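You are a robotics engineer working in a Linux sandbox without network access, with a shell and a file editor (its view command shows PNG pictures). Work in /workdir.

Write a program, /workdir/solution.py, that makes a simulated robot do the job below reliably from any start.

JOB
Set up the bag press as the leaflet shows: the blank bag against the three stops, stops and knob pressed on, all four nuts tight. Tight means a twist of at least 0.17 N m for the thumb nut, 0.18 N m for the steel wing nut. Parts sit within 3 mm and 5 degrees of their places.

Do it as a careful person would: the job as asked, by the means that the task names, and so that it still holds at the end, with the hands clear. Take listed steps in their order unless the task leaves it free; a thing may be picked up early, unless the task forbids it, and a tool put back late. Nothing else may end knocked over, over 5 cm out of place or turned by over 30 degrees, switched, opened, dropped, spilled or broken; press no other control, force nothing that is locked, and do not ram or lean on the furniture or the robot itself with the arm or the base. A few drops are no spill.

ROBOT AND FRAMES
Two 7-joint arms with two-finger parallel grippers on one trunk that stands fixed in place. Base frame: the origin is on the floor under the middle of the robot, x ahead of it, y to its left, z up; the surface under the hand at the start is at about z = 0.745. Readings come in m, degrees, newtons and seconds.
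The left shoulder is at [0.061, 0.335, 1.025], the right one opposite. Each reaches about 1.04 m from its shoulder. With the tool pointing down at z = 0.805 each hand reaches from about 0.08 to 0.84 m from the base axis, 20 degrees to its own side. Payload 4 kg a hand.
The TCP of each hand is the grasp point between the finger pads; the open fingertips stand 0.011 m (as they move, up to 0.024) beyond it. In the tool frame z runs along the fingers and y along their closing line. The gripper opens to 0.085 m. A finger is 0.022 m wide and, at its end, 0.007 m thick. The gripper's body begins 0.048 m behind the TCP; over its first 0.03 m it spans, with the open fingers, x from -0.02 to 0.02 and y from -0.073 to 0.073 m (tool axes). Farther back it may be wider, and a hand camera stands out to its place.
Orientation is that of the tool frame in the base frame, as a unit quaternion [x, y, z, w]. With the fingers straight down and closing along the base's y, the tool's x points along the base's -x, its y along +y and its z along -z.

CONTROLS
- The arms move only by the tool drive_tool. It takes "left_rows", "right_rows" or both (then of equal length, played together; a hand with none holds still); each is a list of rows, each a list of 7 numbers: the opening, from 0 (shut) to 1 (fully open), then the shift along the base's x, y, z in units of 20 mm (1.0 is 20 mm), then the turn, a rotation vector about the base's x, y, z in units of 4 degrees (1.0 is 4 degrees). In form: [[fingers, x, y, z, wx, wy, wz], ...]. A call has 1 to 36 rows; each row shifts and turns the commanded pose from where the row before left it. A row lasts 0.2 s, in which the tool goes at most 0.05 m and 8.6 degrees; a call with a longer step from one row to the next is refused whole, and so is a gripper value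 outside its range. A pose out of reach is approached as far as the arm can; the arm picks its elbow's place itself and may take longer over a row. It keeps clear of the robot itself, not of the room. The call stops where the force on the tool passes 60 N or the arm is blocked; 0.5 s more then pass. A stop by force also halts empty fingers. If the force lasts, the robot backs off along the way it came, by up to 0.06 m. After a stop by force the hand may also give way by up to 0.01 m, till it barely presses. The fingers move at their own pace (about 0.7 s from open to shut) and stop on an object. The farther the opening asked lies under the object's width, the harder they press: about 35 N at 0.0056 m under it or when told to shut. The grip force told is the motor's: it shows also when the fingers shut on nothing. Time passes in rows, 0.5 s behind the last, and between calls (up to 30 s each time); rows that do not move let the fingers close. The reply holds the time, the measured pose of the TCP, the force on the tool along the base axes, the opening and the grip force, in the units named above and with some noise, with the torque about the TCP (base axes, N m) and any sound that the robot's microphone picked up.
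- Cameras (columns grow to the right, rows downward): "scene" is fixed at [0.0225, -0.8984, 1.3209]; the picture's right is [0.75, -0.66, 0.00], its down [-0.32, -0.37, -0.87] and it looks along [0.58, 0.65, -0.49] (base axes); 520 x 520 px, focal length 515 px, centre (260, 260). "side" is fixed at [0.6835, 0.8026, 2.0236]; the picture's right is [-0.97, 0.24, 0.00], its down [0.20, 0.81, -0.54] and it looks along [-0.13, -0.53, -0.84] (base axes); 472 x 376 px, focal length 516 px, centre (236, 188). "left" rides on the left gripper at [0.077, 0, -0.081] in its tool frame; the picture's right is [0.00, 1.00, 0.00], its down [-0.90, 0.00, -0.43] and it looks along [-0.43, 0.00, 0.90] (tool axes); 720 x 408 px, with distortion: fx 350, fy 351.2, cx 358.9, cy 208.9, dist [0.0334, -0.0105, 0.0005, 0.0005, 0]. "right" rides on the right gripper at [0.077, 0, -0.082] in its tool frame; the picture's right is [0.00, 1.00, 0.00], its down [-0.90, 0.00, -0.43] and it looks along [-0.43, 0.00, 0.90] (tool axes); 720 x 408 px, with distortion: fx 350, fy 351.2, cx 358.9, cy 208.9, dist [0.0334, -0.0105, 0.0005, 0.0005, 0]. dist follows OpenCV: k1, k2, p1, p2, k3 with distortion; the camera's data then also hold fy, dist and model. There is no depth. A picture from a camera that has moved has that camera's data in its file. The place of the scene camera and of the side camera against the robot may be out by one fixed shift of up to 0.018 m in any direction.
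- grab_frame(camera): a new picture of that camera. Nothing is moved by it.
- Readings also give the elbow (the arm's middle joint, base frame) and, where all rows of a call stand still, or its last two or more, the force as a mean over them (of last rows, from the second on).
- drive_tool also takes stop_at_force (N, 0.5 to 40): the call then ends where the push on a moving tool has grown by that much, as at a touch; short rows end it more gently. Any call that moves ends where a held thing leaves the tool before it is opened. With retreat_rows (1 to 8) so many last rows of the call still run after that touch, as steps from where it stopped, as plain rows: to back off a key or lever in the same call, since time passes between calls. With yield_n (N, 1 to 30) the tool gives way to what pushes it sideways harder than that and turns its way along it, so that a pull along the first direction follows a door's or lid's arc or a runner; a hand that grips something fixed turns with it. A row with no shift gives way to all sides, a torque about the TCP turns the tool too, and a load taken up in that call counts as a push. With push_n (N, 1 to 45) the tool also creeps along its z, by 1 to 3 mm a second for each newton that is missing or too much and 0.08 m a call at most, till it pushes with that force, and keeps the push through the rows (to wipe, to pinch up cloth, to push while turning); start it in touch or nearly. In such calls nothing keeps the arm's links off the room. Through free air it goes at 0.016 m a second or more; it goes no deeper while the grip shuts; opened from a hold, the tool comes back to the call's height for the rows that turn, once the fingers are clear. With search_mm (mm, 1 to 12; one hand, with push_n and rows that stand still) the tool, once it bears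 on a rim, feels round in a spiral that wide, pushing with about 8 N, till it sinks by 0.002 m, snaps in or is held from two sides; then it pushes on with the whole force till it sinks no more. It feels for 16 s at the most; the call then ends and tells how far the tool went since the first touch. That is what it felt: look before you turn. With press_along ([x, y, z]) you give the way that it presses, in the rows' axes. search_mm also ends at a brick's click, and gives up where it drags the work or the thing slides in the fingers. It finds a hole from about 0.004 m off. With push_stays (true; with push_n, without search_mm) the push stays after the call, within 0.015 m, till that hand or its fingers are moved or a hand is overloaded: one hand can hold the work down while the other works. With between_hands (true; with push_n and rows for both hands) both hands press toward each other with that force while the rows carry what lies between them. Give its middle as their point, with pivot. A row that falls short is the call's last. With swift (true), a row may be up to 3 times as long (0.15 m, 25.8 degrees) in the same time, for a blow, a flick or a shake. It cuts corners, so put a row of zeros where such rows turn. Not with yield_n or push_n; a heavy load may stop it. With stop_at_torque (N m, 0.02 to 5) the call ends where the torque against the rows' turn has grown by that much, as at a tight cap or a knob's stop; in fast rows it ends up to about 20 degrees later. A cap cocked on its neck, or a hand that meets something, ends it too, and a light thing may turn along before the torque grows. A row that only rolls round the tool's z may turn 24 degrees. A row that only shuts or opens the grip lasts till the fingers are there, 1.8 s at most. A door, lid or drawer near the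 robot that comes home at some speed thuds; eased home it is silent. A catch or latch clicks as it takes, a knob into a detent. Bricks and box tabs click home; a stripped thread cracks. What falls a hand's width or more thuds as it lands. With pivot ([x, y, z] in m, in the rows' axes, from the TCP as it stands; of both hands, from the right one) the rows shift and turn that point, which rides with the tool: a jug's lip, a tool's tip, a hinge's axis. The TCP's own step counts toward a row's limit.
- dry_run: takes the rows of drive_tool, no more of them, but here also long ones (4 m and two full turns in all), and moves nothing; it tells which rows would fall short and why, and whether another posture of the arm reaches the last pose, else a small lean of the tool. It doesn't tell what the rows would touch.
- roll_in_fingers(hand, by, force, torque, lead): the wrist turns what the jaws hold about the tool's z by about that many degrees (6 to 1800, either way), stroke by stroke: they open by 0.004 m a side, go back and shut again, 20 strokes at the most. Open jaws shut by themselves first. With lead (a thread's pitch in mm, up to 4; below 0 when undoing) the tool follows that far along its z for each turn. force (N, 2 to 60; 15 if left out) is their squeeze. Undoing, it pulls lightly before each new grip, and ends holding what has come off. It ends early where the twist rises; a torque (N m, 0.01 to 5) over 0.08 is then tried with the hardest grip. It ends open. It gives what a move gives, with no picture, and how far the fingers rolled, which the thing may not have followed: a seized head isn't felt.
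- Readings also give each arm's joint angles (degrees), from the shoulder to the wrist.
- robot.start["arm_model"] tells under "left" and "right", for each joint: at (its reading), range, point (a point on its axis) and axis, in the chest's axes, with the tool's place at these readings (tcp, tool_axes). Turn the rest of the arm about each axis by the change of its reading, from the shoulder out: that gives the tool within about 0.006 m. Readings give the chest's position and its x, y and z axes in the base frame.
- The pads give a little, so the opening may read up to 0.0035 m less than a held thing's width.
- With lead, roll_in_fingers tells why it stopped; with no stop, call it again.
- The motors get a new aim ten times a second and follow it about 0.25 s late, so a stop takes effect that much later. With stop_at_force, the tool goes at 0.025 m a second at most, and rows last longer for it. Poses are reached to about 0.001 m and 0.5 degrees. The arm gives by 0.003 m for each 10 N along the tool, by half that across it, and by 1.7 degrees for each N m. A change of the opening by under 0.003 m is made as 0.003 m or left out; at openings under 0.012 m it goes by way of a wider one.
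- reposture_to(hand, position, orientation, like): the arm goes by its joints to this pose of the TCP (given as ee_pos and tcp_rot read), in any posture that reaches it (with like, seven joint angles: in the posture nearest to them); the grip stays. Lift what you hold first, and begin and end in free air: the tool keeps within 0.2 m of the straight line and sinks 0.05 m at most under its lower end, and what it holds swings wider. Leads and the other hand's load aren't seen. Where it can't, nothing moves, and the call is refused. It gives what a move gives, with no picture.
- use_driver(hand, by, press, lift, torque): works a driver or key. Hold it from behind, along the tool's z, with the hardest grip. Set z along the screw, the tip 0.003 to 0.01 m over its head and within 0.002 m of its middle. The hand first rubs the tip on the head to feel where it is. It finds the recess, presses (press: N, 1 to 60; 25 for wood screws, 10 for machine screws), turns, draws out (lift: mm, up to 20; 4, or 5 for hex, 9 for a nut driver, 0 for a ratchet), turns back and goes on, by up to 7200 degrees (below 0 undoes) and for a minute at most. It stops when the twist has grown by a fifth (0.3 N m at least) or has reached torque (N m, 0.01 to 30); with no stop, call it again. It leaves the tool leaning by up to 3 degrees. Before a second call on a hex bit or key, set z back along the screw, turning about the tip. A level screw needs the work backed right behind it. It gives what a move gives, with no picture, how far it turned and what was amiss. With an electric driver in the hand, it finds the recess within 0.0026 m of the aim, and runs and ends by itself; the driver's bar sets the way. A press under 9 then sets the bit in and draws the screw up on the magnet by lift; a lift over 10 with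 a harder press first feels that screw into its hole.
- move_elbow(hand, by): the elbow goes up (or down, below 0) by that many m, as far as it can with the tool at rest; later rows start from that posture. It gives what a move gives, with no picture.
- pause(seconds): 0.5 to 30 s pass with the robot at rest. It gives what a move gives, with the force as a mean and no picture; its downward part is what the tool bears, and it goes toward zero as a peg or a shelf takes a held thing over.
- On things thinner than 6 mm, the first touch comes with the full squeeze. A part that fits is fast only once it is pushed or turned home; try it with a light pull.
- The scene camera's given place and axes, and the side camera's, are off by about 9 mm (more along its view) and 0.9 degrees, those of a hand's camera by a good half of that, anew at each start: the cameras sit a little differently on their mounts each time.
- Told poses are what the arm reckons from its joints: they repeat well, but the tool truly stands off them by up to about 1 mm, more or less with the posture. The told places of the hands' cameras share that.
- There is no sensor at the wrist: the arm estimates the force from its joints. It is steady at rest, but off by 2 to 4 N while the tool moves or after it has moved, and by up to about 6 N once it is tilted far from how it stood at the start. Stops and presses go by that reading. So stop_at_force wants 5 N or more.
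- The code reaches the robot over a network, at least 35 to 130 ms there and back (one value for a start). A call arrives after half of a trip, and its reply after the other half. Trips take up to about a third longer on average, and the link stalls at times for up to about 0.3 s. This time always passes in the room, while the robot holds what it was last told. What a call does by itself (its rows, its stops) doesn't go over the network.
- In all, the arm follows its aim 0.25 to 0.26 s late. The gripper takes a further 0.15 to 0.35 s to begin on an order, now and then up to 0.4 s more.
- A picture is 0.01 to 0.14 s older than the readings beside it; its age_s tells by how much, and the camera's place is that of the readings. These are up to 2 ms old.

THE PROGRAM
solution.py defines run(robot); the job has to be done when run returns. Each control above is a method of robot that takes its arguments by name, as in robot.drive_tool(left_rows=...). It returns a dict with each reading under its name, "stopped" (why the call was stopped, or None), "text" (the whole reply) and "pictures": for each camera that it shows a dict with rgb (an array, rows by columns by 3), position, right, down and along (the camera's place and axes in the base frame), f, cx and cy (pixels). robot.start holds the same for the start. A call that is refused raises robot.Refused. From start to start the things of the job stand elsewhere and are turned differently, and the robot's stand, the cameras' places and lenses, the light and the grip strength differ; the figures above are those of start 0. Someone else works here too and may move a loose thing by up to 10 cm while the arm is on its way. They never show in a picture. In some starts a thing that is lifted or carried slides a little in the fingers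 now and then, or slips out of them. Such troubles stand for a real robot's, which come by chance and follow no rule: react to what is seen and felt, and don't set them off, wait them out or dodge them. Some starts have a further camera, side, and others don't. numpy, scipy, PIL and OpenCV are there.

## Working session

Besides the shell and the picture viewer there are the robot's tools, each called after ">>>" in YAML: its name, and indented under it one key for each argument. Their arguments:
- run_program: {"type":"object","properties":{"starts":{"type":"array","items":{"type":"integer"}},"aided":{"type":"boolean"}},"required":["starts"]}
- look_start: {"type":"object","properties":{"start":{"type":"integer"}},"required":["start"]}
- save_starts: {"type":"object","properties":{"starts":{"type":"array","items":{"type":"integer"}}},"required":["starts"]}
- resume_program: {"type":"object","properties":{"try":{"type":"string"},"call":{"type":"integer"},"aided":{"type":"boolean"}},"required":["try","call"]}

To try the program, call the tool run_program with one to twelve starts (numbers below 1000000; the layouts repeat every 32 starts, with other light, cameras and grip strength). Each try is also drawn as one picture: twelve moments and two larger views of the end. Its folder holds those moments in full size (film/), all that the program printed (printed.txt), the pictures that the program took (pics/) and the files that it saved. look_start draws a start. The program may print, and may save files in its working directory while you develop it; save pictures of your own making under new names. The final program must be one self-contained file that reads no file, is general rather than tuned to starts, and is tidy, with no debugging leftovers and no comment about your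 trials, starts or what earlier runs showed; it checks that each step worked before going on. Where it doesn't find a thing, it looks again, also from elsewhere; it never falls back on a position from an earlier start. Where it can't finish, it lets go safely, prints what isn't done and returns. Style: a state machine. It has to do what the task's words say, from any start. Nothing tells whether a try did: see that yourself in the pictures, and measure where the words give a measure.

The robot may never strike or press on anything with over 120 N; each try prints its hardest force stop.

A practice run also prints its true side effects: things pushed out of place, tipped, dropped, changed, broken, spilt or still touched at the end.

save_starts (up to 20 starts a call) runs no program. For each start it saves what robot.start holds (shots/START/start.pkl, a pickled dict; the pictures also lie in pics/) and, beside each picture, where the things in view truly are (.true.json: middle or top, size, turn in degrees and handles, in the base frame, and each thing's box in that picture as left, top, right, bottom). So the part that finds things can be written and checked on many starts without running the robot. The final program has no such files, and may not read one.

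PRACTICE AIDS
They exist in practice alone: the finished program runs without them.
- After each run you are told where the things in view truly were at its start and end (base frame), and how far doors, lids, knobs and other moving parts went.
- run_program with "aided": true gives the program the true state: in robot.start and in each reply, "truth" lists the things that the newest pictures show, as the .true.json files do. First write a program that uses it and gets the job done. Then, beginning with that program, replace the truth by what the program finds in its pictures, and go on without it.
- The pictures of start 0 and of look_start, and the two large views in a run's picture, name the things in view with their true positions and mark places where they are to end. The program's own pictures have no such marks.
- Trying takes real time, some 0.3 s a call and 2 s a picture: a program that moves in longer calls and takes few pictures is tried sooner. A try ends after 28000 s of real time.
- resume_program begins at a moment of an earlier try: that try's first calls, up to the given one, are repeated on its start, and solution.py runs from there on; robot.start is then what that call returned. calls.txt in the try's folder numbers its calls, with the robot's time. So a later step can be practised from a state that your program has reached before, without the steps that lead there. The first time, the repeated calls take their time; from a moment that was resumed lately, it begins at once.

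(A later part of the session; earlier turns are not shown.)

```bash
cd /workdir; cat > tmp/t2.py <<'E'
import json,glob,collections,pickle,sys
import numpy as np
for s in range(32):
    seen={}
    for f in glob.glob(f'shots/{s}/pics/*.true.json'):
        for t in json.load(open(f))['things']:
            seen[(t['name'],tuple(t['centre']))]=t
    L=list(seen.values())
    g=lambda n:[t for t in L if t['name']==n]
    f=lambda t:f"({t['centre'][0]:.3f},{t['centre'][1]:.3f},{t['yaw']:.0f}"+(f",t{t['tilt']}" if t['tilt'] not in(0,93,13) else '')+')'
    print(s,'bag',f(g('flat paper bag')[0]),'bar',f(g('hinge bar')[0]),'scr',f(g('small printing screen')[0]),'sq',f(g('small squeegee')[0]),g('small squeegee')[0]['centre'][2],'jaw',f(g('clamp jaw')[0]),'| tilted:',[(t['name'][-6:],f(t)) for t in L if t['tilt'] not in (0,93,13) and 'squee' not in t['name']])
E
python3 tmp/t2.py
cat > solution.py <<'E'
import numpy as np, os, pickle, cv2
from scipy.spatial.transform import Rotation as Rot
DOWN=Rot.from_quat([0,1,0,0])
class A:
    def __init__(s,robot):
        s.r=robot; s.last=robot.start
    def pose(s,h): return np.array(s.last[h+'_ee_pos']),Rot.from_quat(s.last[h+'_tcp_rot'])
    def go(s,h,p,R,o=1.0):
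        p0,R0=s.pose(h); d=np.array(p)-p0; w=(R*R0.inv()).as_rotvec(degrees=True)
        n=int(max(1,np.ceil(np.linalg.norm(d)/0.04),np.ceil(np.linalg.norm(w)/8)))
        rows=[[o,*(d/n/0.02),*(w/n/4)]]*n
        rows=[[float(x) for x in r] for r in rows]
        s.last=s.r.drive_tool(**{h+'_rows':rows})
        p1,R1=s.pose(h)
        print(h,np.round(p1-p,4),np.round((R1*R.inv()).as_rotvec(degrees=True),2),s.last['stopped'],list(s.last['pictures']))
def run(robot):
    print(os.getcwd(), os.listdir('.'), [x for x in dir(robot) if not x.startswith('_')])
    a=A(robot)
    a.go('left',[0.45,0.3,1.1],DOWN)
    print(a.last['text'])
    for i,(p,t) in enumerate([([0.62,-0.08,1.02],-35),([0.70,-0.18,0.93],-35),([0.70,0.02,0.93],-35),([0.76,0.02,1.02],-35),([0.76,-0.18,1.02],-35)]):
        a.go('right',p,Rot.from_euler('y',t,degrees=True)*DOWN)
        r=robot.grab_frame(camera='right')
    print(r.keys()); print(r['text'])
E
```

```text
0 bag (0.754,0.290,-90) bar (0.688,0.282,-90) scr (0.523,0.371,98) sq (0.729,-0.536,-147,t90) 0.759 jaw (0.579,-0.382,-90) | tilted: []
1 bag (0.704,0.290,-90) bar (0.638,0.282,-90) scr (0.497,0.367,-80) sq (0.697,-0.340,-90) 0.789 jaw (0.529,-0.382,-90) | tilted: []
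2 bag (0.754,0.240,-90) bar (0.688,0.232,-90) scr (0.521,0.247,-125) sq (0.728,-0.457,-87) 0.787 jaw (0.579,-0.432,-90) | tilted: [('n rest', '(0.425,-0.579,-24,t90)')]
3 bag (0.704,0.290,-90) bar (0.638,0.282,-90) scr (0.495,0.282,-90) sq (0.778,-0.329,16) 0.787 jaw (0.529,-0.382,-90) | tilted: []
4 bag (0.604,0.240,-90) bar (0.704,0.254,78) scr (0.363,0.268,-99) sq (0.597,-0.390,-90) 0.789 jaw (0.429,-0.432,-90) | tilted: [('r stop', '(0.241,-0.404,87,t88)')]
5 bag (0.704,0.240,-90) bar (0.638,0.232,-90) scr (0.447,0.316,90) sq (0.697,-0.390,-90) 0.789 jaw (0.529,-0.432,-90) | tilted: []
6 bag (0.704,0.290,-90) bar (0.638,0.282,-90) scr (0.477,0.346,-10) sq (0.626,-0.322,-4) 0.787 jaw (0.529,-0.382,-90) | tilted: [('n rest', '(0.351,-0.281,-2,t24)')]
7 bag (0.704,0.340,-90) bar (0.638,0.332,-90) scr (0.466,0.352,-98) sq (0.697,-0.290,-90) 0.789 jaw (0.529,-0.332,-90) | tilted: [('n rest', '(0.519,-0.473,-15,t90)'), (' block', '(0.633,-0.456,-178,t17)'), ('keeper', '(0.351,-0.385,-3,t25)')]
8 bag (0.654,0.290,-90) bar (0.588,0.282,-90) scr (0.398,0.335,0) sq (0.647,-0.340,-90) 0.789 jaw (0.479,-0.382,-90) | tilted: []
9 bag (0.704,0.290,-90) bar (0.638,0.282,-90) scr (0.495,0.282,-90) sq (0.662,-0.404,-92) 0.787 jaw (0.529,-0.382,-90) | tilted: []
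10 bag (0.704,0.340,-90) bar (0.540,0.224,-176) scr (0.461,0.377,-10) sq (0.665,-0.443,58) 0.787 jaw (0.529,-0.332,-90) | tilted: []
11 bag (0.804,0.240,-90) bar (0.738,0.232,-90) scr (0.562,0.303,-105) sq (0.797,-0.390,-90) 0.789 jaw (0.629,-0.432,-90) | tilted: [('n rest', '(0.515,-0.566,151,t15)')]
12 bag (0.704,0.290,-90) bar (0.638,0.282,-90) scr (0.476,0.285,112) sq (0.784,-0.376,170) 0.787 jaw (0.529,-0.382,-90) | tilted: []
13 bag (0.704,0.240,-90) bar (0.638,0.232,-90) scr (0.468,0.326,9) sq (0.723,-0.436,-118) 0.787 jaw (0.529,-0.432,-90) | tilted: []
14 bag (0.804,0.390,-90) bar (0.738,0.382,-90) scr (0.571,0.399,1) sq (0.797,-0.240,-90) 0.789 jaw (0.629,-0.282,-90) | tilted: [(' block', '(0.757,-0.409,-57,t17)')]
15 bag (0.804,0.290,-90) bar (0.880,0.336,96) scr (0.595,0.282,-90) sq (0.833,-0.444,-72) 0.787 jaw (0.629,-0.382,-90) | tilted: [('keeper', '(0.525,-0.505,-62,t20)')]
16 bag (0.804,0.340,-90) bar (0.738,0.332,-90) scr (0.578,0.357,-68) sq (0.775,-0.228,-127) 0.787 jaw (0.629,-0.332,-90) | tilted: []
17 bag (0.754,0.340,-90) bar (0.688,0.332,-90) scr (0.545,0.332,-90) sq (0.702,-0.218,54) 0.787 jaw (0.579,-0.332,-90) | tilted: [('n rest', '(0.402,-0.062,-173,t25)')]
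18 bag (0.754,0.240,-90) bar (0.688,0.232,-90) scr (0.514,0.185,89) sq (0.792,-0.480,175) 0.787 jaw (0.579,-0.432,-90) | tilted: []
19 bag (0.654,0.340,-90) bar (0.588,0.332,-90) scr (0.445,0.332,-90) sq (0.663,-0.418,67) 0.787 jaw (0.479,-0.332,-90) | tilted: [(' block', '(0.299,-0.074,-177,t32)')]
20 bag (0.654,0.390,-90) bar (0.588,0.382,-90) scr (0.404,0.448,-97) sq (0.742,-0.243,26) 0.787 jaw (0.479,-0.282,-90) | tilted: []
21 bag (0.654,0.190,-90) bar (0.573,0.278,90) scr (0.414,0.214,-107) sq (0.729,-0.465,31) 0.787 jaw (0.479,-0.482,-90) | tilted: []
22 bag (0.704,0.190,-90) bar (0.638,0.182,-90) scr (0.468,0.165,-80) sq (0.675,-0.362,81) 0.787 jaw (0.529,-0.482,-90) | tilted: []
23 bag (0.804,0.190,-90) bar (0.738,0.182,-90) scr (0.595,0.182,-90) sq (0.881,-0.484,173) 0.787 jaw (0.629,-0.482,-90) | tilted: []
24 bag (0.704,0.190,-90) bar (0.638,0.182,-90) scr (0.462,0.266,-105) sq (0.697,-0.440,-90) 0.789 jaw (0.529,-0.482,-90) | tilted: [('n rest', '(0.466,-0.610,-86,t23)')]
25 bag (0.754,0.340,-90) bar (0.686,0.385,-98) scr (0.521,0.342,-7) sq (0.822,-0.281,172) 0.787 jaw (0.579,-0.332,-90) | tilted: [('n rest', '(0.684,-0.465,87,t18)')]
26 bag (0.704,0.340,-90) bar (0.638,0.332,-90) scr (0.490,0.374,-75) sq (0.707,-0.384,-2) 0.787 jaw (0.529,-0.332,-90) | tilted: []
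27 bag (0.604,0.240,-90) bar (0.538,0.232,-90) scr (0.395,0.232,-90) sq (0.597,-0.390,-90) 0.789 jaw (0.429,-0.432,-90) | tilted: []
28 bag (0.754,0.290,-90) bar (0.688,0.282,-90) scr (0.545,0.268,176) sq (0.730,-0.471,-86) 0.787 jaw (0.579,-0.382,-90) | tilted: []
29 bag (0.704,0.290,-90) bar (0.638,0.282,-90) scr (0.477,0.342,15) sq (0.783,-0.387,-113) 0.787 jaw (0.529,-0.382,-90) | tilted: []
30 bag (0.604,0.240,-90) bar (0.538,0.232,-90) scr (0.374,0.217,-151) sq (0.597,-0.390,-90) 0.789 jaw (0.429,-0.432,-90) | tilted: [('n rest', '(0.483,-0.562,95,t24)')]
31 bag (0.654,0.290,-90) bar (0.595,0.274,-86) scr (0.433,0.322,-1) sq (0.405,-0.545,-168,t90) 0.754 jaw (0.479,-0.382,-90) | tilted: []
```

>>> run_program:
  starts: [0]

```text
start 0: the program ran to its end; ended at 11 s after 11 calls; force stops 0; side effects: none; picture: runs/003_start0/film.png
truly, at the start (base frame, m): screen rest middle [0.611, -0.254, 0.765], turned 60.0 degrees; screen rest middle [0.49, -0.466, 0.765], turned -176.0 degrees; hinge block middle [0.827, -0.33, 0.764], turned 106.0 degrees; hinge block middle [0.693, -0.301, 0.764], turned 83.0 degrees; hinge bar middle [0.688, 0.282, 0.776], turned -90.0 degrees; hinge keeper middle [0.814, -0.412, 0.758], turned 20.0 degrees; hinge keeper middle [0.66, -0.431, 0.758], turned -90.0 degrees; flat paper bag middle [0.754, 0.29, 0.815], turned -90.0 degrees; small printing screen middle [0.523, 0.371, 0.768], turned 98.0 degrees; clamp jaw middle [0.579, -0.382, 0.759], turned -90.0 degrees; clamp jaw middle [0.579, -0.444, 0.759], turned -90.0 degrees; small squeegee middle [0.729, -0.536, 0.759], turned -147.0 degrees; register stop middle [0.417, -0.273, 0.763], turned -64.0 degrees; register stop middle [0.42,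 -0.334, 0.763], turned 60.0 degrees; register stop middle [0.5, -0.412, 0.763], turned -141.0 degrees; thumb nut middle [0.517, -0.245, 0.762], turned -90.0 degrees
truly, at the end (base frame, m): screen rest middle [0.611, -0.254, 0.765], turned 60.0 degrees; screen rest middle [0.49, -0.466, 0.765], turned -176.0 degrees; hinge block middle [0.827, -0.33, 0.764], turned 106.0 degrees; hinge block middle [0.693, -0.301, 0.764], turned 83.0 degrees; hinge bar middle [0.688, 0.282, 0.776], turned -90.0 degrees; hinge keeper middle [0.814, -0.412, 0.758], turned 20.0 degrees; hinge keeper middle [0.66, -0.431, 0.758], turned -90.0 degrees; flat paper bag middle [0.754, 0.29, 0.815], turned -90.0 degrees; small printing screen middle [0.523, 0.371, 0.768], turned 98.0 degrees; clamp jaw middle [0.579, -0.382, 0.759], turned -90.0 degrees; clamp jaw middle [0.579, -0.444, 0.759], turned -90.0 degrees; small squeegee middle [0.729, -0.536, 0.759], turned -147.0 degrees; register stop middle [0.417, -0.273, 0.763], turned -64.0 degrees; register stop middle [0.42, -0.334, 0.763], turned 60.0 degrees; register stop middle [0.5, -0.412, 0.763], turned -141.0 degrees; thumb nut middle [0.517, -0.245, 0.762], turned -90.0 degrees
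/workdir/runs/003_start0 ['.link', 'solution.py', 'printed.txt', 'pics'] ['Refused', 'start']
left [-0.0001  0.0004 -0.0003] [0.   0.   0.11] None []
t: 1.7
left_ee_pos: [0.4499, 0.3004, 1.0997]
left_tcp_rot: [-0.001, 1.0, 0.0, 0.0]
left_contact_force: [1.5, -0.3, 0.4]
left_ft_torque: [-0.17, -0.05, 0.06]
left_opening: 0.0852
left_gripper_force: 0.1
left_joint angles: [-17.1, 12.5, -27.3, 83.9, 5.7, 85.0, 169.8]
left_elbow: [0.143, 0.3621, 1.436]
right_ee_pos: [0.466, -0.2796, 1.0488]
right_tcp_rot: [0.0, 1.0, 0.0, 0.0]
right_contact_force: [-0.2, -0.5, -0.8]
right_ft_torque: [0.17, -0.08, -0.18]
right_opening: 0.0852
right_gripper_force: 0.1
right_joint angles: [-40.3, 35.7, -82.1, 87.8, 35.3, 87.1, 138.1]
right_elbow: [0.236, -0.494, 1.3701]
left joints allow a turn about the tool's z of: [10.0, -350.0]
chest position: [-0.0001, -0.0001, 1.0249]
chest axes: [[1.0, 0.0001, 0.0], [-0.0001, 1.0, 0.0], [0.0, 0.0, 1.0]]
right [ 0.0004  0.0011 -0.0002] [0.   0.34 0.  ] None []
right [-0.0002 -0.0015  0.0001] [ 0.11 -0.38  0.03] None []
right [-0.0002  0.0001  0.0005] [-0.29 -0.06 -0.21] None []
right [-0.0003  0.0001 -0.0019] [0.11 0.45 0.03] None []
right [-0.0003  0.0004  0.0006] [ 0.11 -0.17  0.03] None []
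dict_keys(['stopped', 'text', 'taken', 'pictures'])
taken
```

```bash
cd /workdir; ls -la runs/003_start0 runs/003_start0/pics runs/003_start0/film; cat runs/003_start0/calls.txt | cut -c1-200; python3 - <<'E'
import cv2,glob,numpy as np
fs=sorted(glob.glob('runs/003_start0/pics/*right.png'))
ims=[cv2.rotate(cv2.imread(f),cv2.ROTATE_180) for f in fs[-5:]]
ims.append(ims[0]*0)
cv2.imwrite('tmp/a.png',np.vstack([np.hstack(ims[i*2:i*2+2]) for i in range(3)]))
E
```

```text
runs/003_start0:
total 928
drwxr-xr-x 4 agent agent   4096 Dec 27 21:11 .
drwxr-xr-x 3 agent agent   4096 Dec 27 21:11 ..
-rw-r--r-- 1 agent agent    213 Jan  1  1970 calls.txt
drwxr-xr-x 2 agent agent   4096 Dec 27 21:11 film
-rw-r--r-- 1 agent agent 919732 Jan  1  1970 film.png
drwxr-xr-x 2 agent agent   4096 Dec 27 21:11 pics
-rw-r--r-- 1 agent agent   1283 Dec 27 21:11 printed.txt
-rw-r--r-- 1 agent agent   1249 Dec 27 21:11 solution.py

runs/003_start0/film:
total 2624
drwxr-xr-x 2 agent agent   4096 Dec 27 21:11 .
drwxr-xr-x 4 agent agent   4096 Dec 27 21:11 ..
-rw-r--r-- 1 agent agent 233289 Jan  1  1970 00_0s.png
-rw-r--r-- 1 agent agent 233289 Jan  1  1970 01_0s.png
-rw-r--r-- 1 agent agent 214219 Jan  1  1970 02_5s.png
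-rw-r--r-- 1 agent agent 214219 Jan  1  1970 03_5s.png
-rw-r--r-- 1 agent agent 214219 Jan  1  1970 04_5s.png
-rw-r--r-- 1 agent agent 214219 Jan  1  1970 05_5s.png
-rw-r--r-- 1 agent agent 215956 Jan  1  1970 06_11s.png
-rw-r--r-- 1 agent agent 215956 Jan  1  1970 07_11s.png
-rw-r--r-- 1 agent agent 215956 Jan  1  1970 08_11s.png
-rw-r--r-- 1 agent agent 215956 Jan  1  1970 09_11s.png
-rw-r--r-- 1 agent agent 236137 Jan  1  1970 10_11s.png
-rw-r--r-- 1 agent agent 236137 Jan  1  1970 11_11s.png

runs/003_start0/pics:
total 3552
drwxr-xr-x 2 agent agent   4096 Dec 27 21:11 .
drwxr-xr-x 4 agent agent   4096 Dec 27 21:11 ..
-rw-r--r-- 1 agent agent    272 Jan  1  1970 000_left.json
-rw-r--r-- 1 agent agent 328654 Jan  1  1970 000_left.png
-rw-r--r-- 1 agent agent    274 Jan  1  1970 000_right.json
-rw-r--r-- 1 agent agent 403006 Jan  1  1970 000_right.png
-rw-r--r-- 1 agent agent    198 Jan  1  1970 000_scene.json
-rw-r--r-- 1 agent agent 425386 Jan  1  1970 000_scene.png
-rw-r--r-- 1 agent agent    197 Jan  1  1970 000_side.json
-rw-r--r-- 1 agent agent 294150 Jan  1  1970 000_side.png
-rw-r--r-- 1 agent agent    273 Jan  1  1970 003_right.json
-rw-r--r-- 1 agent agent 420349 Jan  1  1970 003_right.png
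-rw-r--r-- 1 agent agent    275 Jan  1  1970 006_right.json
-rw-r--r-- 1 agent agent 425024 Jan  1  1970 006_right.png
-rw-r--r-- 1 agent agent    274 Jan  1  1970 008_right.json
-rw-r--r-- 1 agent agent 423895 Jan  1  1970 008_right.png
-rw-r--r-- 1 agent agent    272 Jan  1  1970 010_right.json
-rw-r--r-- 1 agent agent 424558 Jan  1  1970 010_right.png
-rw-r--r-- 1 agent agent    272 Jan  1  1970 013_right.json
-rw-r--r-- 1 agent agent 430293 Jan  1  1970 013_right.png
1 1.7 s drive_tool
2 3.7 s drive_tool
3 3.8 s grab_frame
4 5.2 s drive_tool
5 5.2 s grab_frame
6 7.0 s drive_tool
7 7.1 s grab_frame
8 8.2 s drive_tool
9 8.3 s grab_frame
10 10.8 s drive_tool
11 10.9 s grab_frame
```

View /workdir/tmp/a.png

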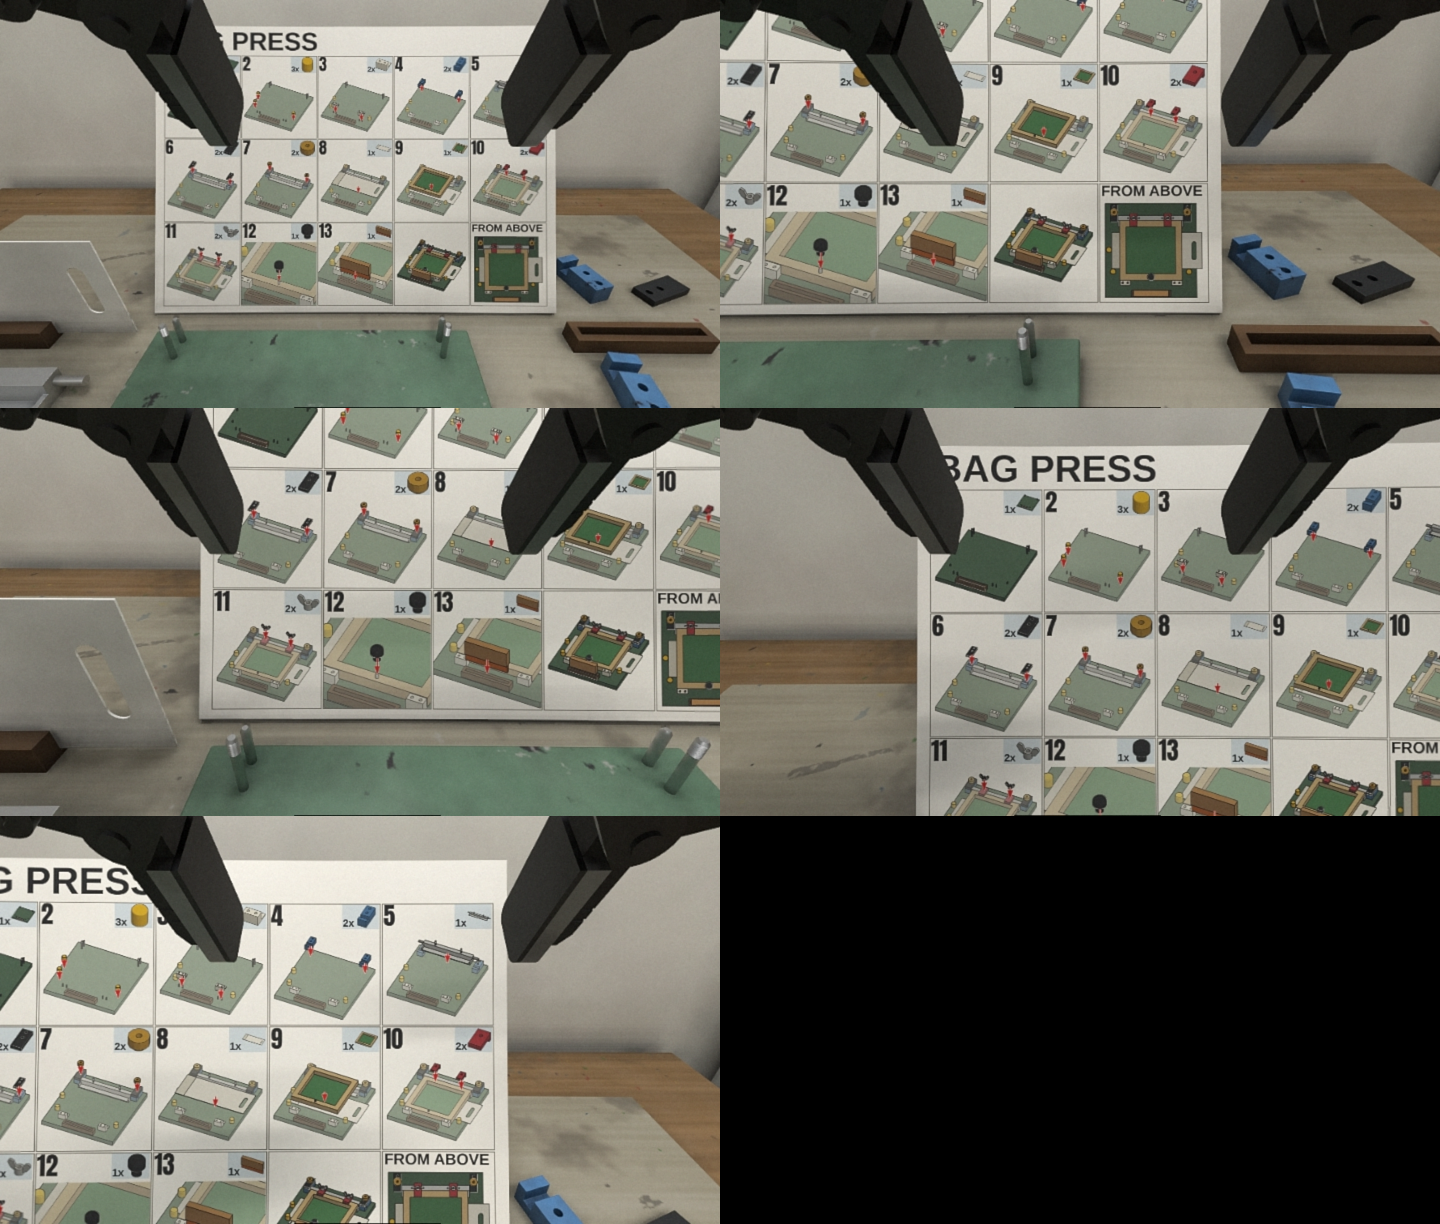

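```bash
cd /workdir; cat > dev.py <<'E'
import numpy as np, cv2, json, glob
from scipy.spatial.transform import Rotation as Rot
DOWN=Rot.from_quat([0,1,0,0])
def load(f):
    c=json.load(open(f.replace('.png','.json'))); c['rgb']=cv2.imread(f)[:,:,::-1].copy(); return c
def Kd(c): return np.array([[c['f'],0,c['cx']],[0,c.get('fy',c['f']),c['cy']],[0,0,1.]]),np.array(c.get('dist',[0]*5),float)
def Rm(c): return np.array([c['right'],c['down'],c['along']],float)
def ray(c,uv):
    K,d=Kd(c); n=cv2.undistortPoints(np.array(uv,float).reshape(-1,1,2),K,d).reshape(-1,2)
    r=np.c_[n,np.ones(len(n))]@Rm(c); return r/np.linalg.norm(r,axis=1)[:,None]
def proj(c,P):
    K,d=Kd(c); X=(np.array(P,float).reshape(-1,3)-c['position'])@Rm(c).T
    return cv2.projectPoints(X,np.zeros(3),np.zeros(3),K,d)[0].reshape(-1,2)
def onz(c,uv,z):
    r=ray(c,uv); p=np.array(c['position']); return p+r*((z-p[2])/r[:,2])[:,None]
def tri(obs):
    A=np.zeros((3,3));b=np.zeros(3)
    for c,uv in obs:
        r=ray(c,uv)[0]; M=np.eye(3)-np.outer(r,r); A+=M; b+=M@np.array(c['position'])
    return np.linalg.solve(A,b)
class A:
    def __init__(s,robot):
        s.r=robot; s.last=robot.start
    def pose(s,h): return np.array(s.last[h+'_ee_pos']),Rot.from_quat(s.last[h+'_tcp_rot'])
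    def go(s,h,p,R,o=1.0,step=0.04,**kw):
        p0,R0=s.pose(h); d=np.array(p)-p0; w=(R*R0.inv()).as_rotvec(degrees=True)
        n=int(max(1,np.ceil(np.linalg.norm(d)/step),np.ceil(np.linalg.norm(w)/8)))
        rows=[[o,*(d/n/0.02),*(w/n/4)]]*n
        rows=[[float(x) for x in r] for r in rows]
        s.last=s.r.drive_tool(**{h+'_rows':rows},**kw)
        p1,R1=s.pose(h)
        print(h,np.round(p1-p,4),np.round((R1*R.inv()).as_rotvec(degrees=True),2),s.last['stopped'],s.last[h+'_contact_force'],s.last[h+'_opening'],s.last[h+'_joint angles'])
E
python3 - <<'E'
import sys; sys.path.insert(0,'/workdir')
from dev import *
c=[load(f) for f in sorted(glob.glob('runs/003_start0/pics/*right.png'))[-5:]]
R=lambda u,v:(719-u,407-v)
print(tri([(c[0],R(556,313)),(c[1],R(501,314))]))
print(tri([(c[0],R(155,313)),(c[2],R(200,311))]))
print(tri([(c[0],R(155,26)),(c[3],R(197,37))]))
print(tri([(c[0],R(241,139)),(c[3],R(323,203))]))
print(tri([(c[0],R(470,222)),(c[1],R(379,183))]))
E
```

```text
[ 0.76895047 -0.28212584  0.75773064]
[0.77600549 0.13749361 0.75023302]
[0.92878936 0.13803868 1.0136406 ]
[0.87090049 0.04808622 0.90965439]
[ 0.81959715 -0.19569248  0.83627586]
```

```bash
cd /workdir; cat > solution.py <<'E'
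import sys; sys.path.insert(0,'/workdir')
from dev import *
def run(robot):
    a=A(robot)
    a.go('left',[0.45,0.35,1.1],DOWN)
    up=np.array([0.517,0,0.856]); n=np.array([-0.856,0,0.517]); o=np.array([0.772,0,0.754])
    for k in (60,120,180):
        a.go('right',[0.5,-0.25,1.05],Rot.from_euler('z',-k,degrees=True)*DOWN)
    print(a.last['text'])
    R=Rot.from_euler('y',-50,degrees=True)*Rot.from_euler('z',180,degrees=True)*DOWN
    a.go('right',[0.7,-0.23,1.0],R)
    for j,v in enumerate((0.185,0.10,0.02)):
        ys=[-0.232,-0.152,-0.072,0.008,0.088]
        if j%2: ys=ys[::-1]
        for y in ys:
            a.go('right',o+up*v+n*0.03+[0,y,0],R)
            robot.grab_frame(camera='right')
E
```

```text
(no output)
```

>>> run_program:
  starts: [1]

```text
start 1: the program ran to its end; ended at 29 s after 35 calls; force stops 0; side effects: none; picture: runs/004_start1/film.png
truly, at the start (base frame, m): screen rest middle [0.581, -0.224, 0.765], turned 52.0 degrees; screen rest middle [0.517, -0.297, 0.765], turned -156.0 degrees; hinge block middle [0.593, -0.342, 0.764], turned 168.0 degrees; hinge block middle [0.689, -0.479, 0.764], turned -59.0 degrees; hinge bar middle [0.638, 0.282, 0.776], turned -90.0 degrees; hinge keeper middle [0.363, -0.392, 0.758], turned 164.0 degrees; hinge keeper middle [0.604, -0.463, 0.758], turned -15.0 degrees; flat paper bag middle [0.704, 0.29, 0.815], turned -90.0 degrees; small printing screen middle [0.497, 0.367, 0.768], turned -80.0 degrees; clamp jaw middle [0.529, -0.382, 0.759], turned -90.0 degrees; clamp jaw middle [0.529, -0.444, 0.759], turned -90.0 degrees; small squeegee middle [0.697, -0.34, 0.789], turned -90.0 degrees; register stop middle [0.41, -0.28, 0.763], turned -33.0 degrees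; register stop middle [0.4, -0.322, 0.763], turned 0.0 degrees; register stop middle [0.433, -0.339, 0.763], turned 166.0 degrees; thumb nut middle [0.511, -0.221, 0.762], turned -115.0 degrees
truly, at the end (base frame, m): screen rest middle [0.581, -0.223, 0.765], turned 52.0 degrees; screen rest middle [0.517, -0.296, 0.765], turned -156.0 degrees; hinge block middle [0.593, -0.341, 0.764], turned 168.0 degrees; hinge block middle [0.689, -0.478, 0.764], turned -59.0 degrees; hinge bar middle [0.638, 0.283, 0.776], turned -90.0 degrees; hinge keeper middle [0.363, -0.391, 0.758], turned 164.0 degrees; hinge keeper middle [0.604, -0.462, 0.758], turned -15.0 degrees; flat paper bag middle [0.702, 0.306, 0.815], turned -90.0 degrees; small printing screen middle [0.497, 0.368, 0.768], turned -80.0 degrees; clamp jaw middle [0.529, -0.381, 0.759], turned -90.0 degrees; clamp jaw middle [0.529, -0.443, 0.759], turned -90.0 degrees; small squeegee middle [0.694, -0.338, 0.789], turned -90.0 degrees; register stop middle [0.41, -0.279, 0.763], turned -33.0 degrees; register stop middle [0.4, -0.321, 0.763], turned 0.0 degrees; register stop middle [0.433, -0.338, 0.763], turned 166.0 degrees; thumb nut middle [0.511, -0.22, 0.762], turned -115.0 degrees
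eft_elbow: [0.137, 0.381, 1.4349]
right_ee_pos: [0.5005, -0.2493, 1.0494]
right_tcp_rot: [1.0, 0.0, 0.002, -0.001]
right_contact_force: [0.1, 0.8, -0.5]
right_ft_torque: [-0.1, 0.08, 0.06]
right_opening: 0.0851
right_gripper_force: 0.1
right_joint angles: [-4.4, 20.8, -21.3, 81.7, 7.5, 78.7, -17.1]
right_elbow: [0.2069, -0.347, 1.4189]
right joints allow a turn about the tool's z of: [170.0, -240.0]
chest position: [-0.0, 0.0002, 1.0248]
chest axes: [[1.0, 0.0, 0.0], [0.0, 1.0, 0.0], [0.0, 0.0, 1.0]]
right [ 0.0004 -0.0004  0.0002] [-0.36 -0.05 -0.04] None [-0.1, -0.7, 0.1] 0.0851 [31.5, 26.1, 24.4, 106.5, 49.1, 0.7, -62.8]
right [0.     0.0002 0.0013] [ 0.21 -0.05  0.1 ] None [-1.8, -1.7, 1.9] 0.0855 [13.6, 45.9, 6.4, 81.3, 47.7, 5.2, -57.1]
right [-0.0008 -0.0005 -0.002 ] [-0.01 -0.05 -0.26] None [-2.1, -0.7, 0.6] 0.0855 [21.8, 48.4, 7.1, 76.5, 52.3, 12.2, -67.0]
right [0.     0.0008 0.0003] [0.12 0.2  0.56] None [-1.9, -0.4, 1.1] 0.0851 [27.4, 51.7, 4.9, 68.3, 49.2, 20.3, -66.3]
right [ 0.0001 -0.0002 -0.0007] [-0.26 -0.05 -0.25] None [-2.3, -1.2, 0.8] 0.0851 [33.4, 57.2, 4.0, 56.4, 46.3, 30.3, -65.9]
right [-0.0001 -0.0001  0.0007] [-0.06  0.46 -0.15] None [-1.0, -0.2, 1.1] 0.0851 [37.6, 65.3, 0.9, 37.8, 42.2, 42.6, -60.8]
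right [ 0.0004 -0.0004  0.0002] [-0.04 -0.16  0.36] None [-0.6, -1.2, 1.1] 0.0851 [44.2, 64.1, 11.4, 56.0, 47.9, 29.1, -78.8]
right [-0.0008  0.0006 -0.0005] [ 0.57 -0.31  0.14] None [-2.6, -0.4, 0.4] 0.0851 [43.0, 58.6, 18.5, 71.3, 54.0, 16.2, -87.3]
right [ 0.001  -0.0003  0.0007] [-0.36 -0.05 -0.04] None [-0.2, -0.1, 0.8] 0.0851 [41.9, 55.8, 27.1, 81.1, 56.2, 4.8, -89.2]
right [ 0.0004  0.0004 -0.0007] [ 0.1   0.31 -0.21] None [-1.1, -0.9, -0.7] 0.0851 [41.4, 55.8, 38.6, 88.9, 57.3, -9.5, -91.4]
right [0.0005 0.     0.0005] [-0.1  -0.16 -0.05] None [-0.7, -0.9, -0.9] 0.0851 [37.7, 56.6, 46.0, 94.3, 53.2, -21.8, -84.9]
right [0.0014 0.     0.0048] [-0.82 -0.05  0.12] None [0.9, -2.3, 8.0] 0.0851 [43.9, 65.7, 52.6, 102.6, 36.5, -32.3, -76.7]
right [-0.0013 -0.0122 -0.0049] [0.88 0.46 0.28] None [-0.3, -14.1, 1.1] 0.0851 [48.9, 66.1, 49.6, 99.1, 34.5, -25.2, -79.8]
right [-0.0011  0.0115 -0.0006] [-0.01 -0.41 -0.51] None [-0.6, -1.8, 0.0] 0.0851 [55.6, 66.2, 44.6, 89.2, 31.5, -8.1, -81.8]
right [0.0006 0.0002 0.0001] [-0.37  0.2  -0.3 ] None [-0.8, -1.4, -0.4] 0.0851 [55.9, 66.3, 37.8, 79.2, 31.1, 4.0, -80.6]
right [-0.0003  0.0003 -0.0007] [ 0.1  -0.05  0.05] None [-1.1, -0.7, 0.3] 0.0851 [56.0, 69.0, 30.7, 66.0, 33.9, 16.7, -82.9]
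```

View /workdir/runs/004_start1/film.png

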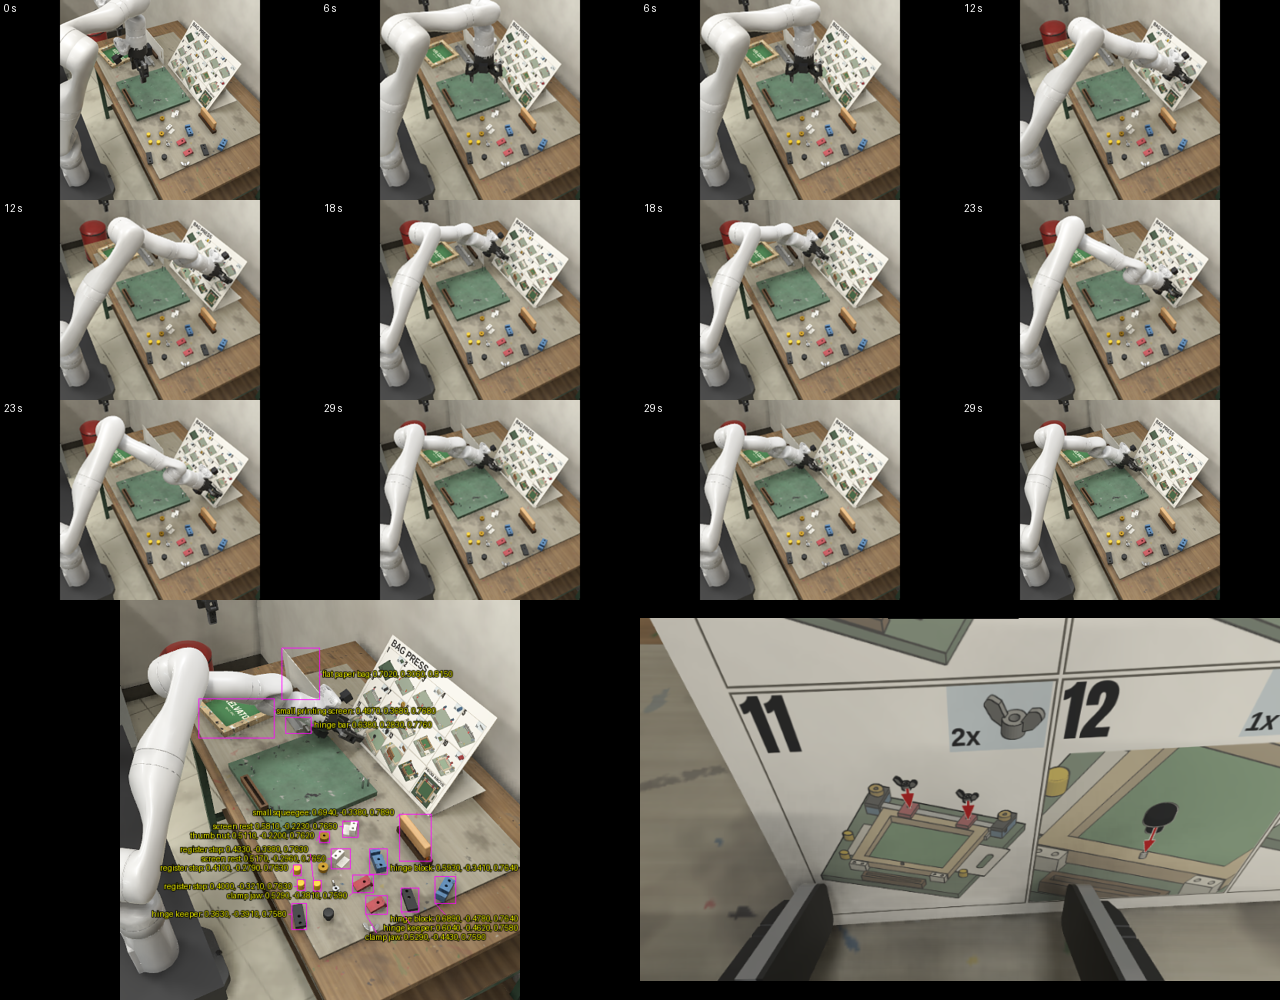

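```bash
cd /workdir; python3 - <<'E'
import sys; sys.path.insert(0,'/workdir')
from dev import *
fs=sorted(glob.glob('runs/004_start1/pics/*right.png'))[1:]
print(len(fs))
up=np.array([0.517,0,0.856]); o=np.array([0.722,0,0.754])
out={}
k=0
for j,v in enumerate((0.185,0.10,0.02)):
    ys=[-0.232,-0.152,-0.072,0.008,0.088]
    if j%2: ys=ys[::-1]
    for y in ys:
        c=load(fs[k]); k+=1
        a,b=np.meshgrid(np.linspace(0.045,-0.045,480),np.linspace(0.085,-0.008,480))
        P=o+up*(v+b[...,None])+np.array([0,1,0])*(y+a[...,None])
        uv=proj(c,P).reshape(480,480,2).astype(np.float32)
        im=cv2.remap(c['rgb'],uv[...,0],uv[...,1],cv2.INTER_CUBIC)
        out[j*5+int(round((0.088-y)/0.08))+1]=cv2.convertScaleAbs(im[:,:,::-1],alpha=1.35)
cv2.imwrite('tmp/a.png',np.vstack([np.hstack([out[i] for i in r]) for r in ((2,3,4),(5,6,8),(10,13,14))]))
cv2.imwrite('tmp/b.png',cv2.resize(out[15],None,fx=2,fy=2,interpolation=cv2.INTER_CUBIC))
E
```

```text
15
```

View /workdir/tmp/a.png

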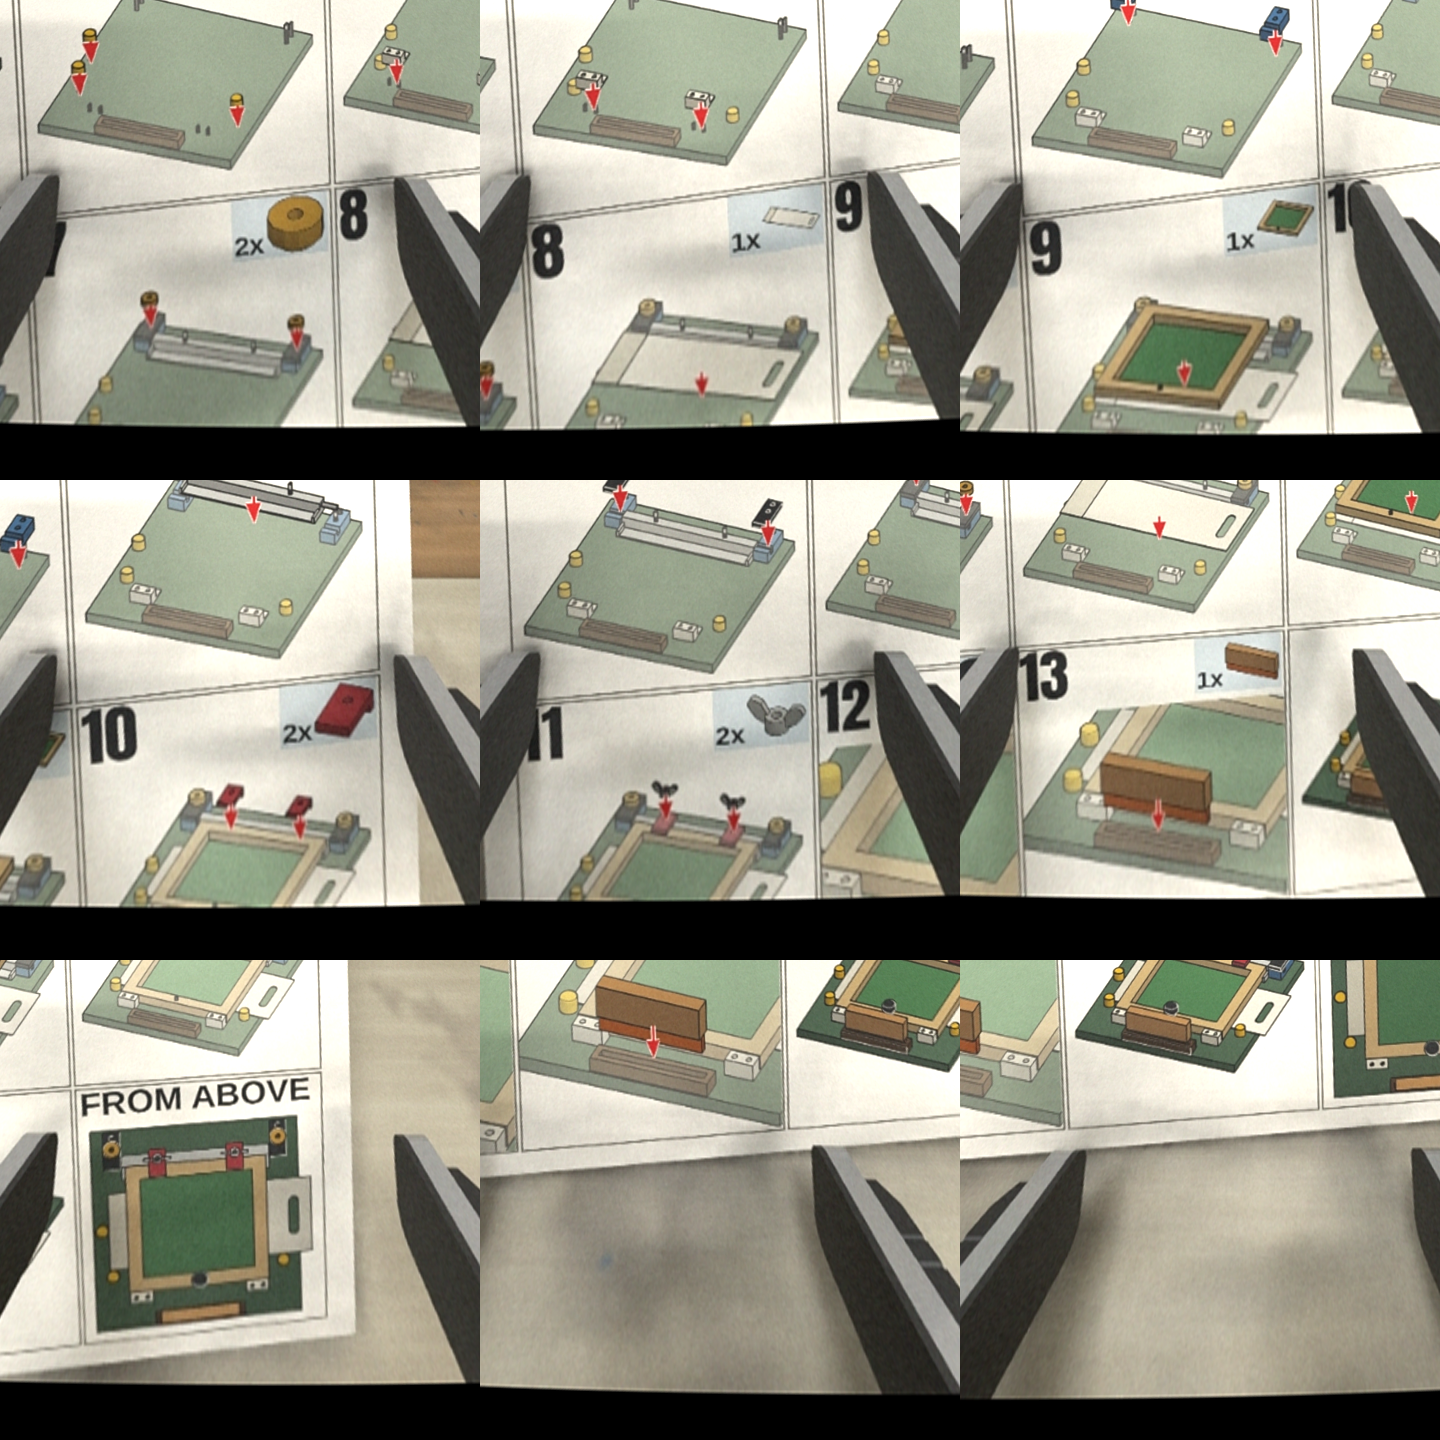

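View /workdir/tmp/b.png

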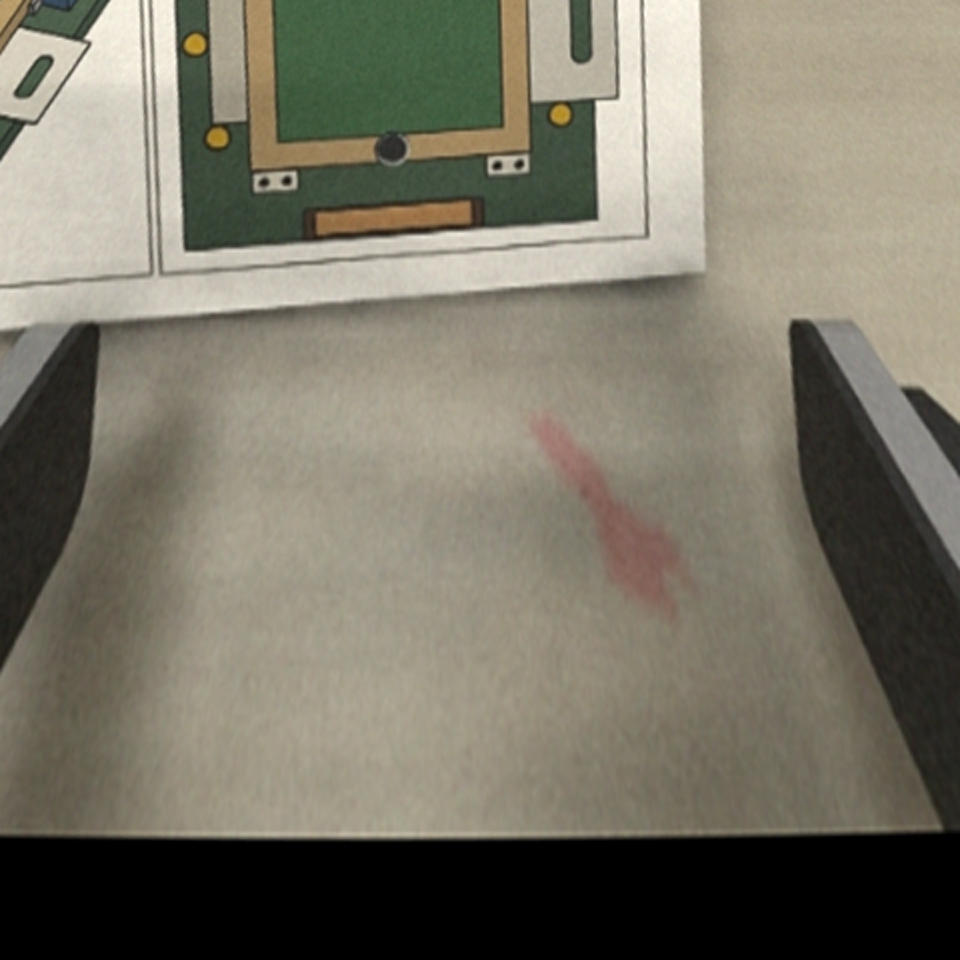

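```bash
cd /workdir; python3 - <<'E'
import sys; sys.path.insert(0,'/workdir')
from dev import *
fs=sorted(glob.glob('runs/004_start1/pics/*right.png'))[1:]
im=cv2.imread(fs[10]); 
a=cv2.resize(im[20:330,190:560],None,fx=3,fy=3,interpolation=cv2.INTER_CUBIC)
im=cv2.imread(fs[3]); 
b=cv2.resize(im[20:330,190:560],None,fx=3,fy=3,interpolation=cv2.INTER_CUBIC)
cv2.imwrite('tmp/a.png',cv2.convertScaleAbs(np.hstack([a,b]),alpha=1.4))
E
```

```text
(no output)
```

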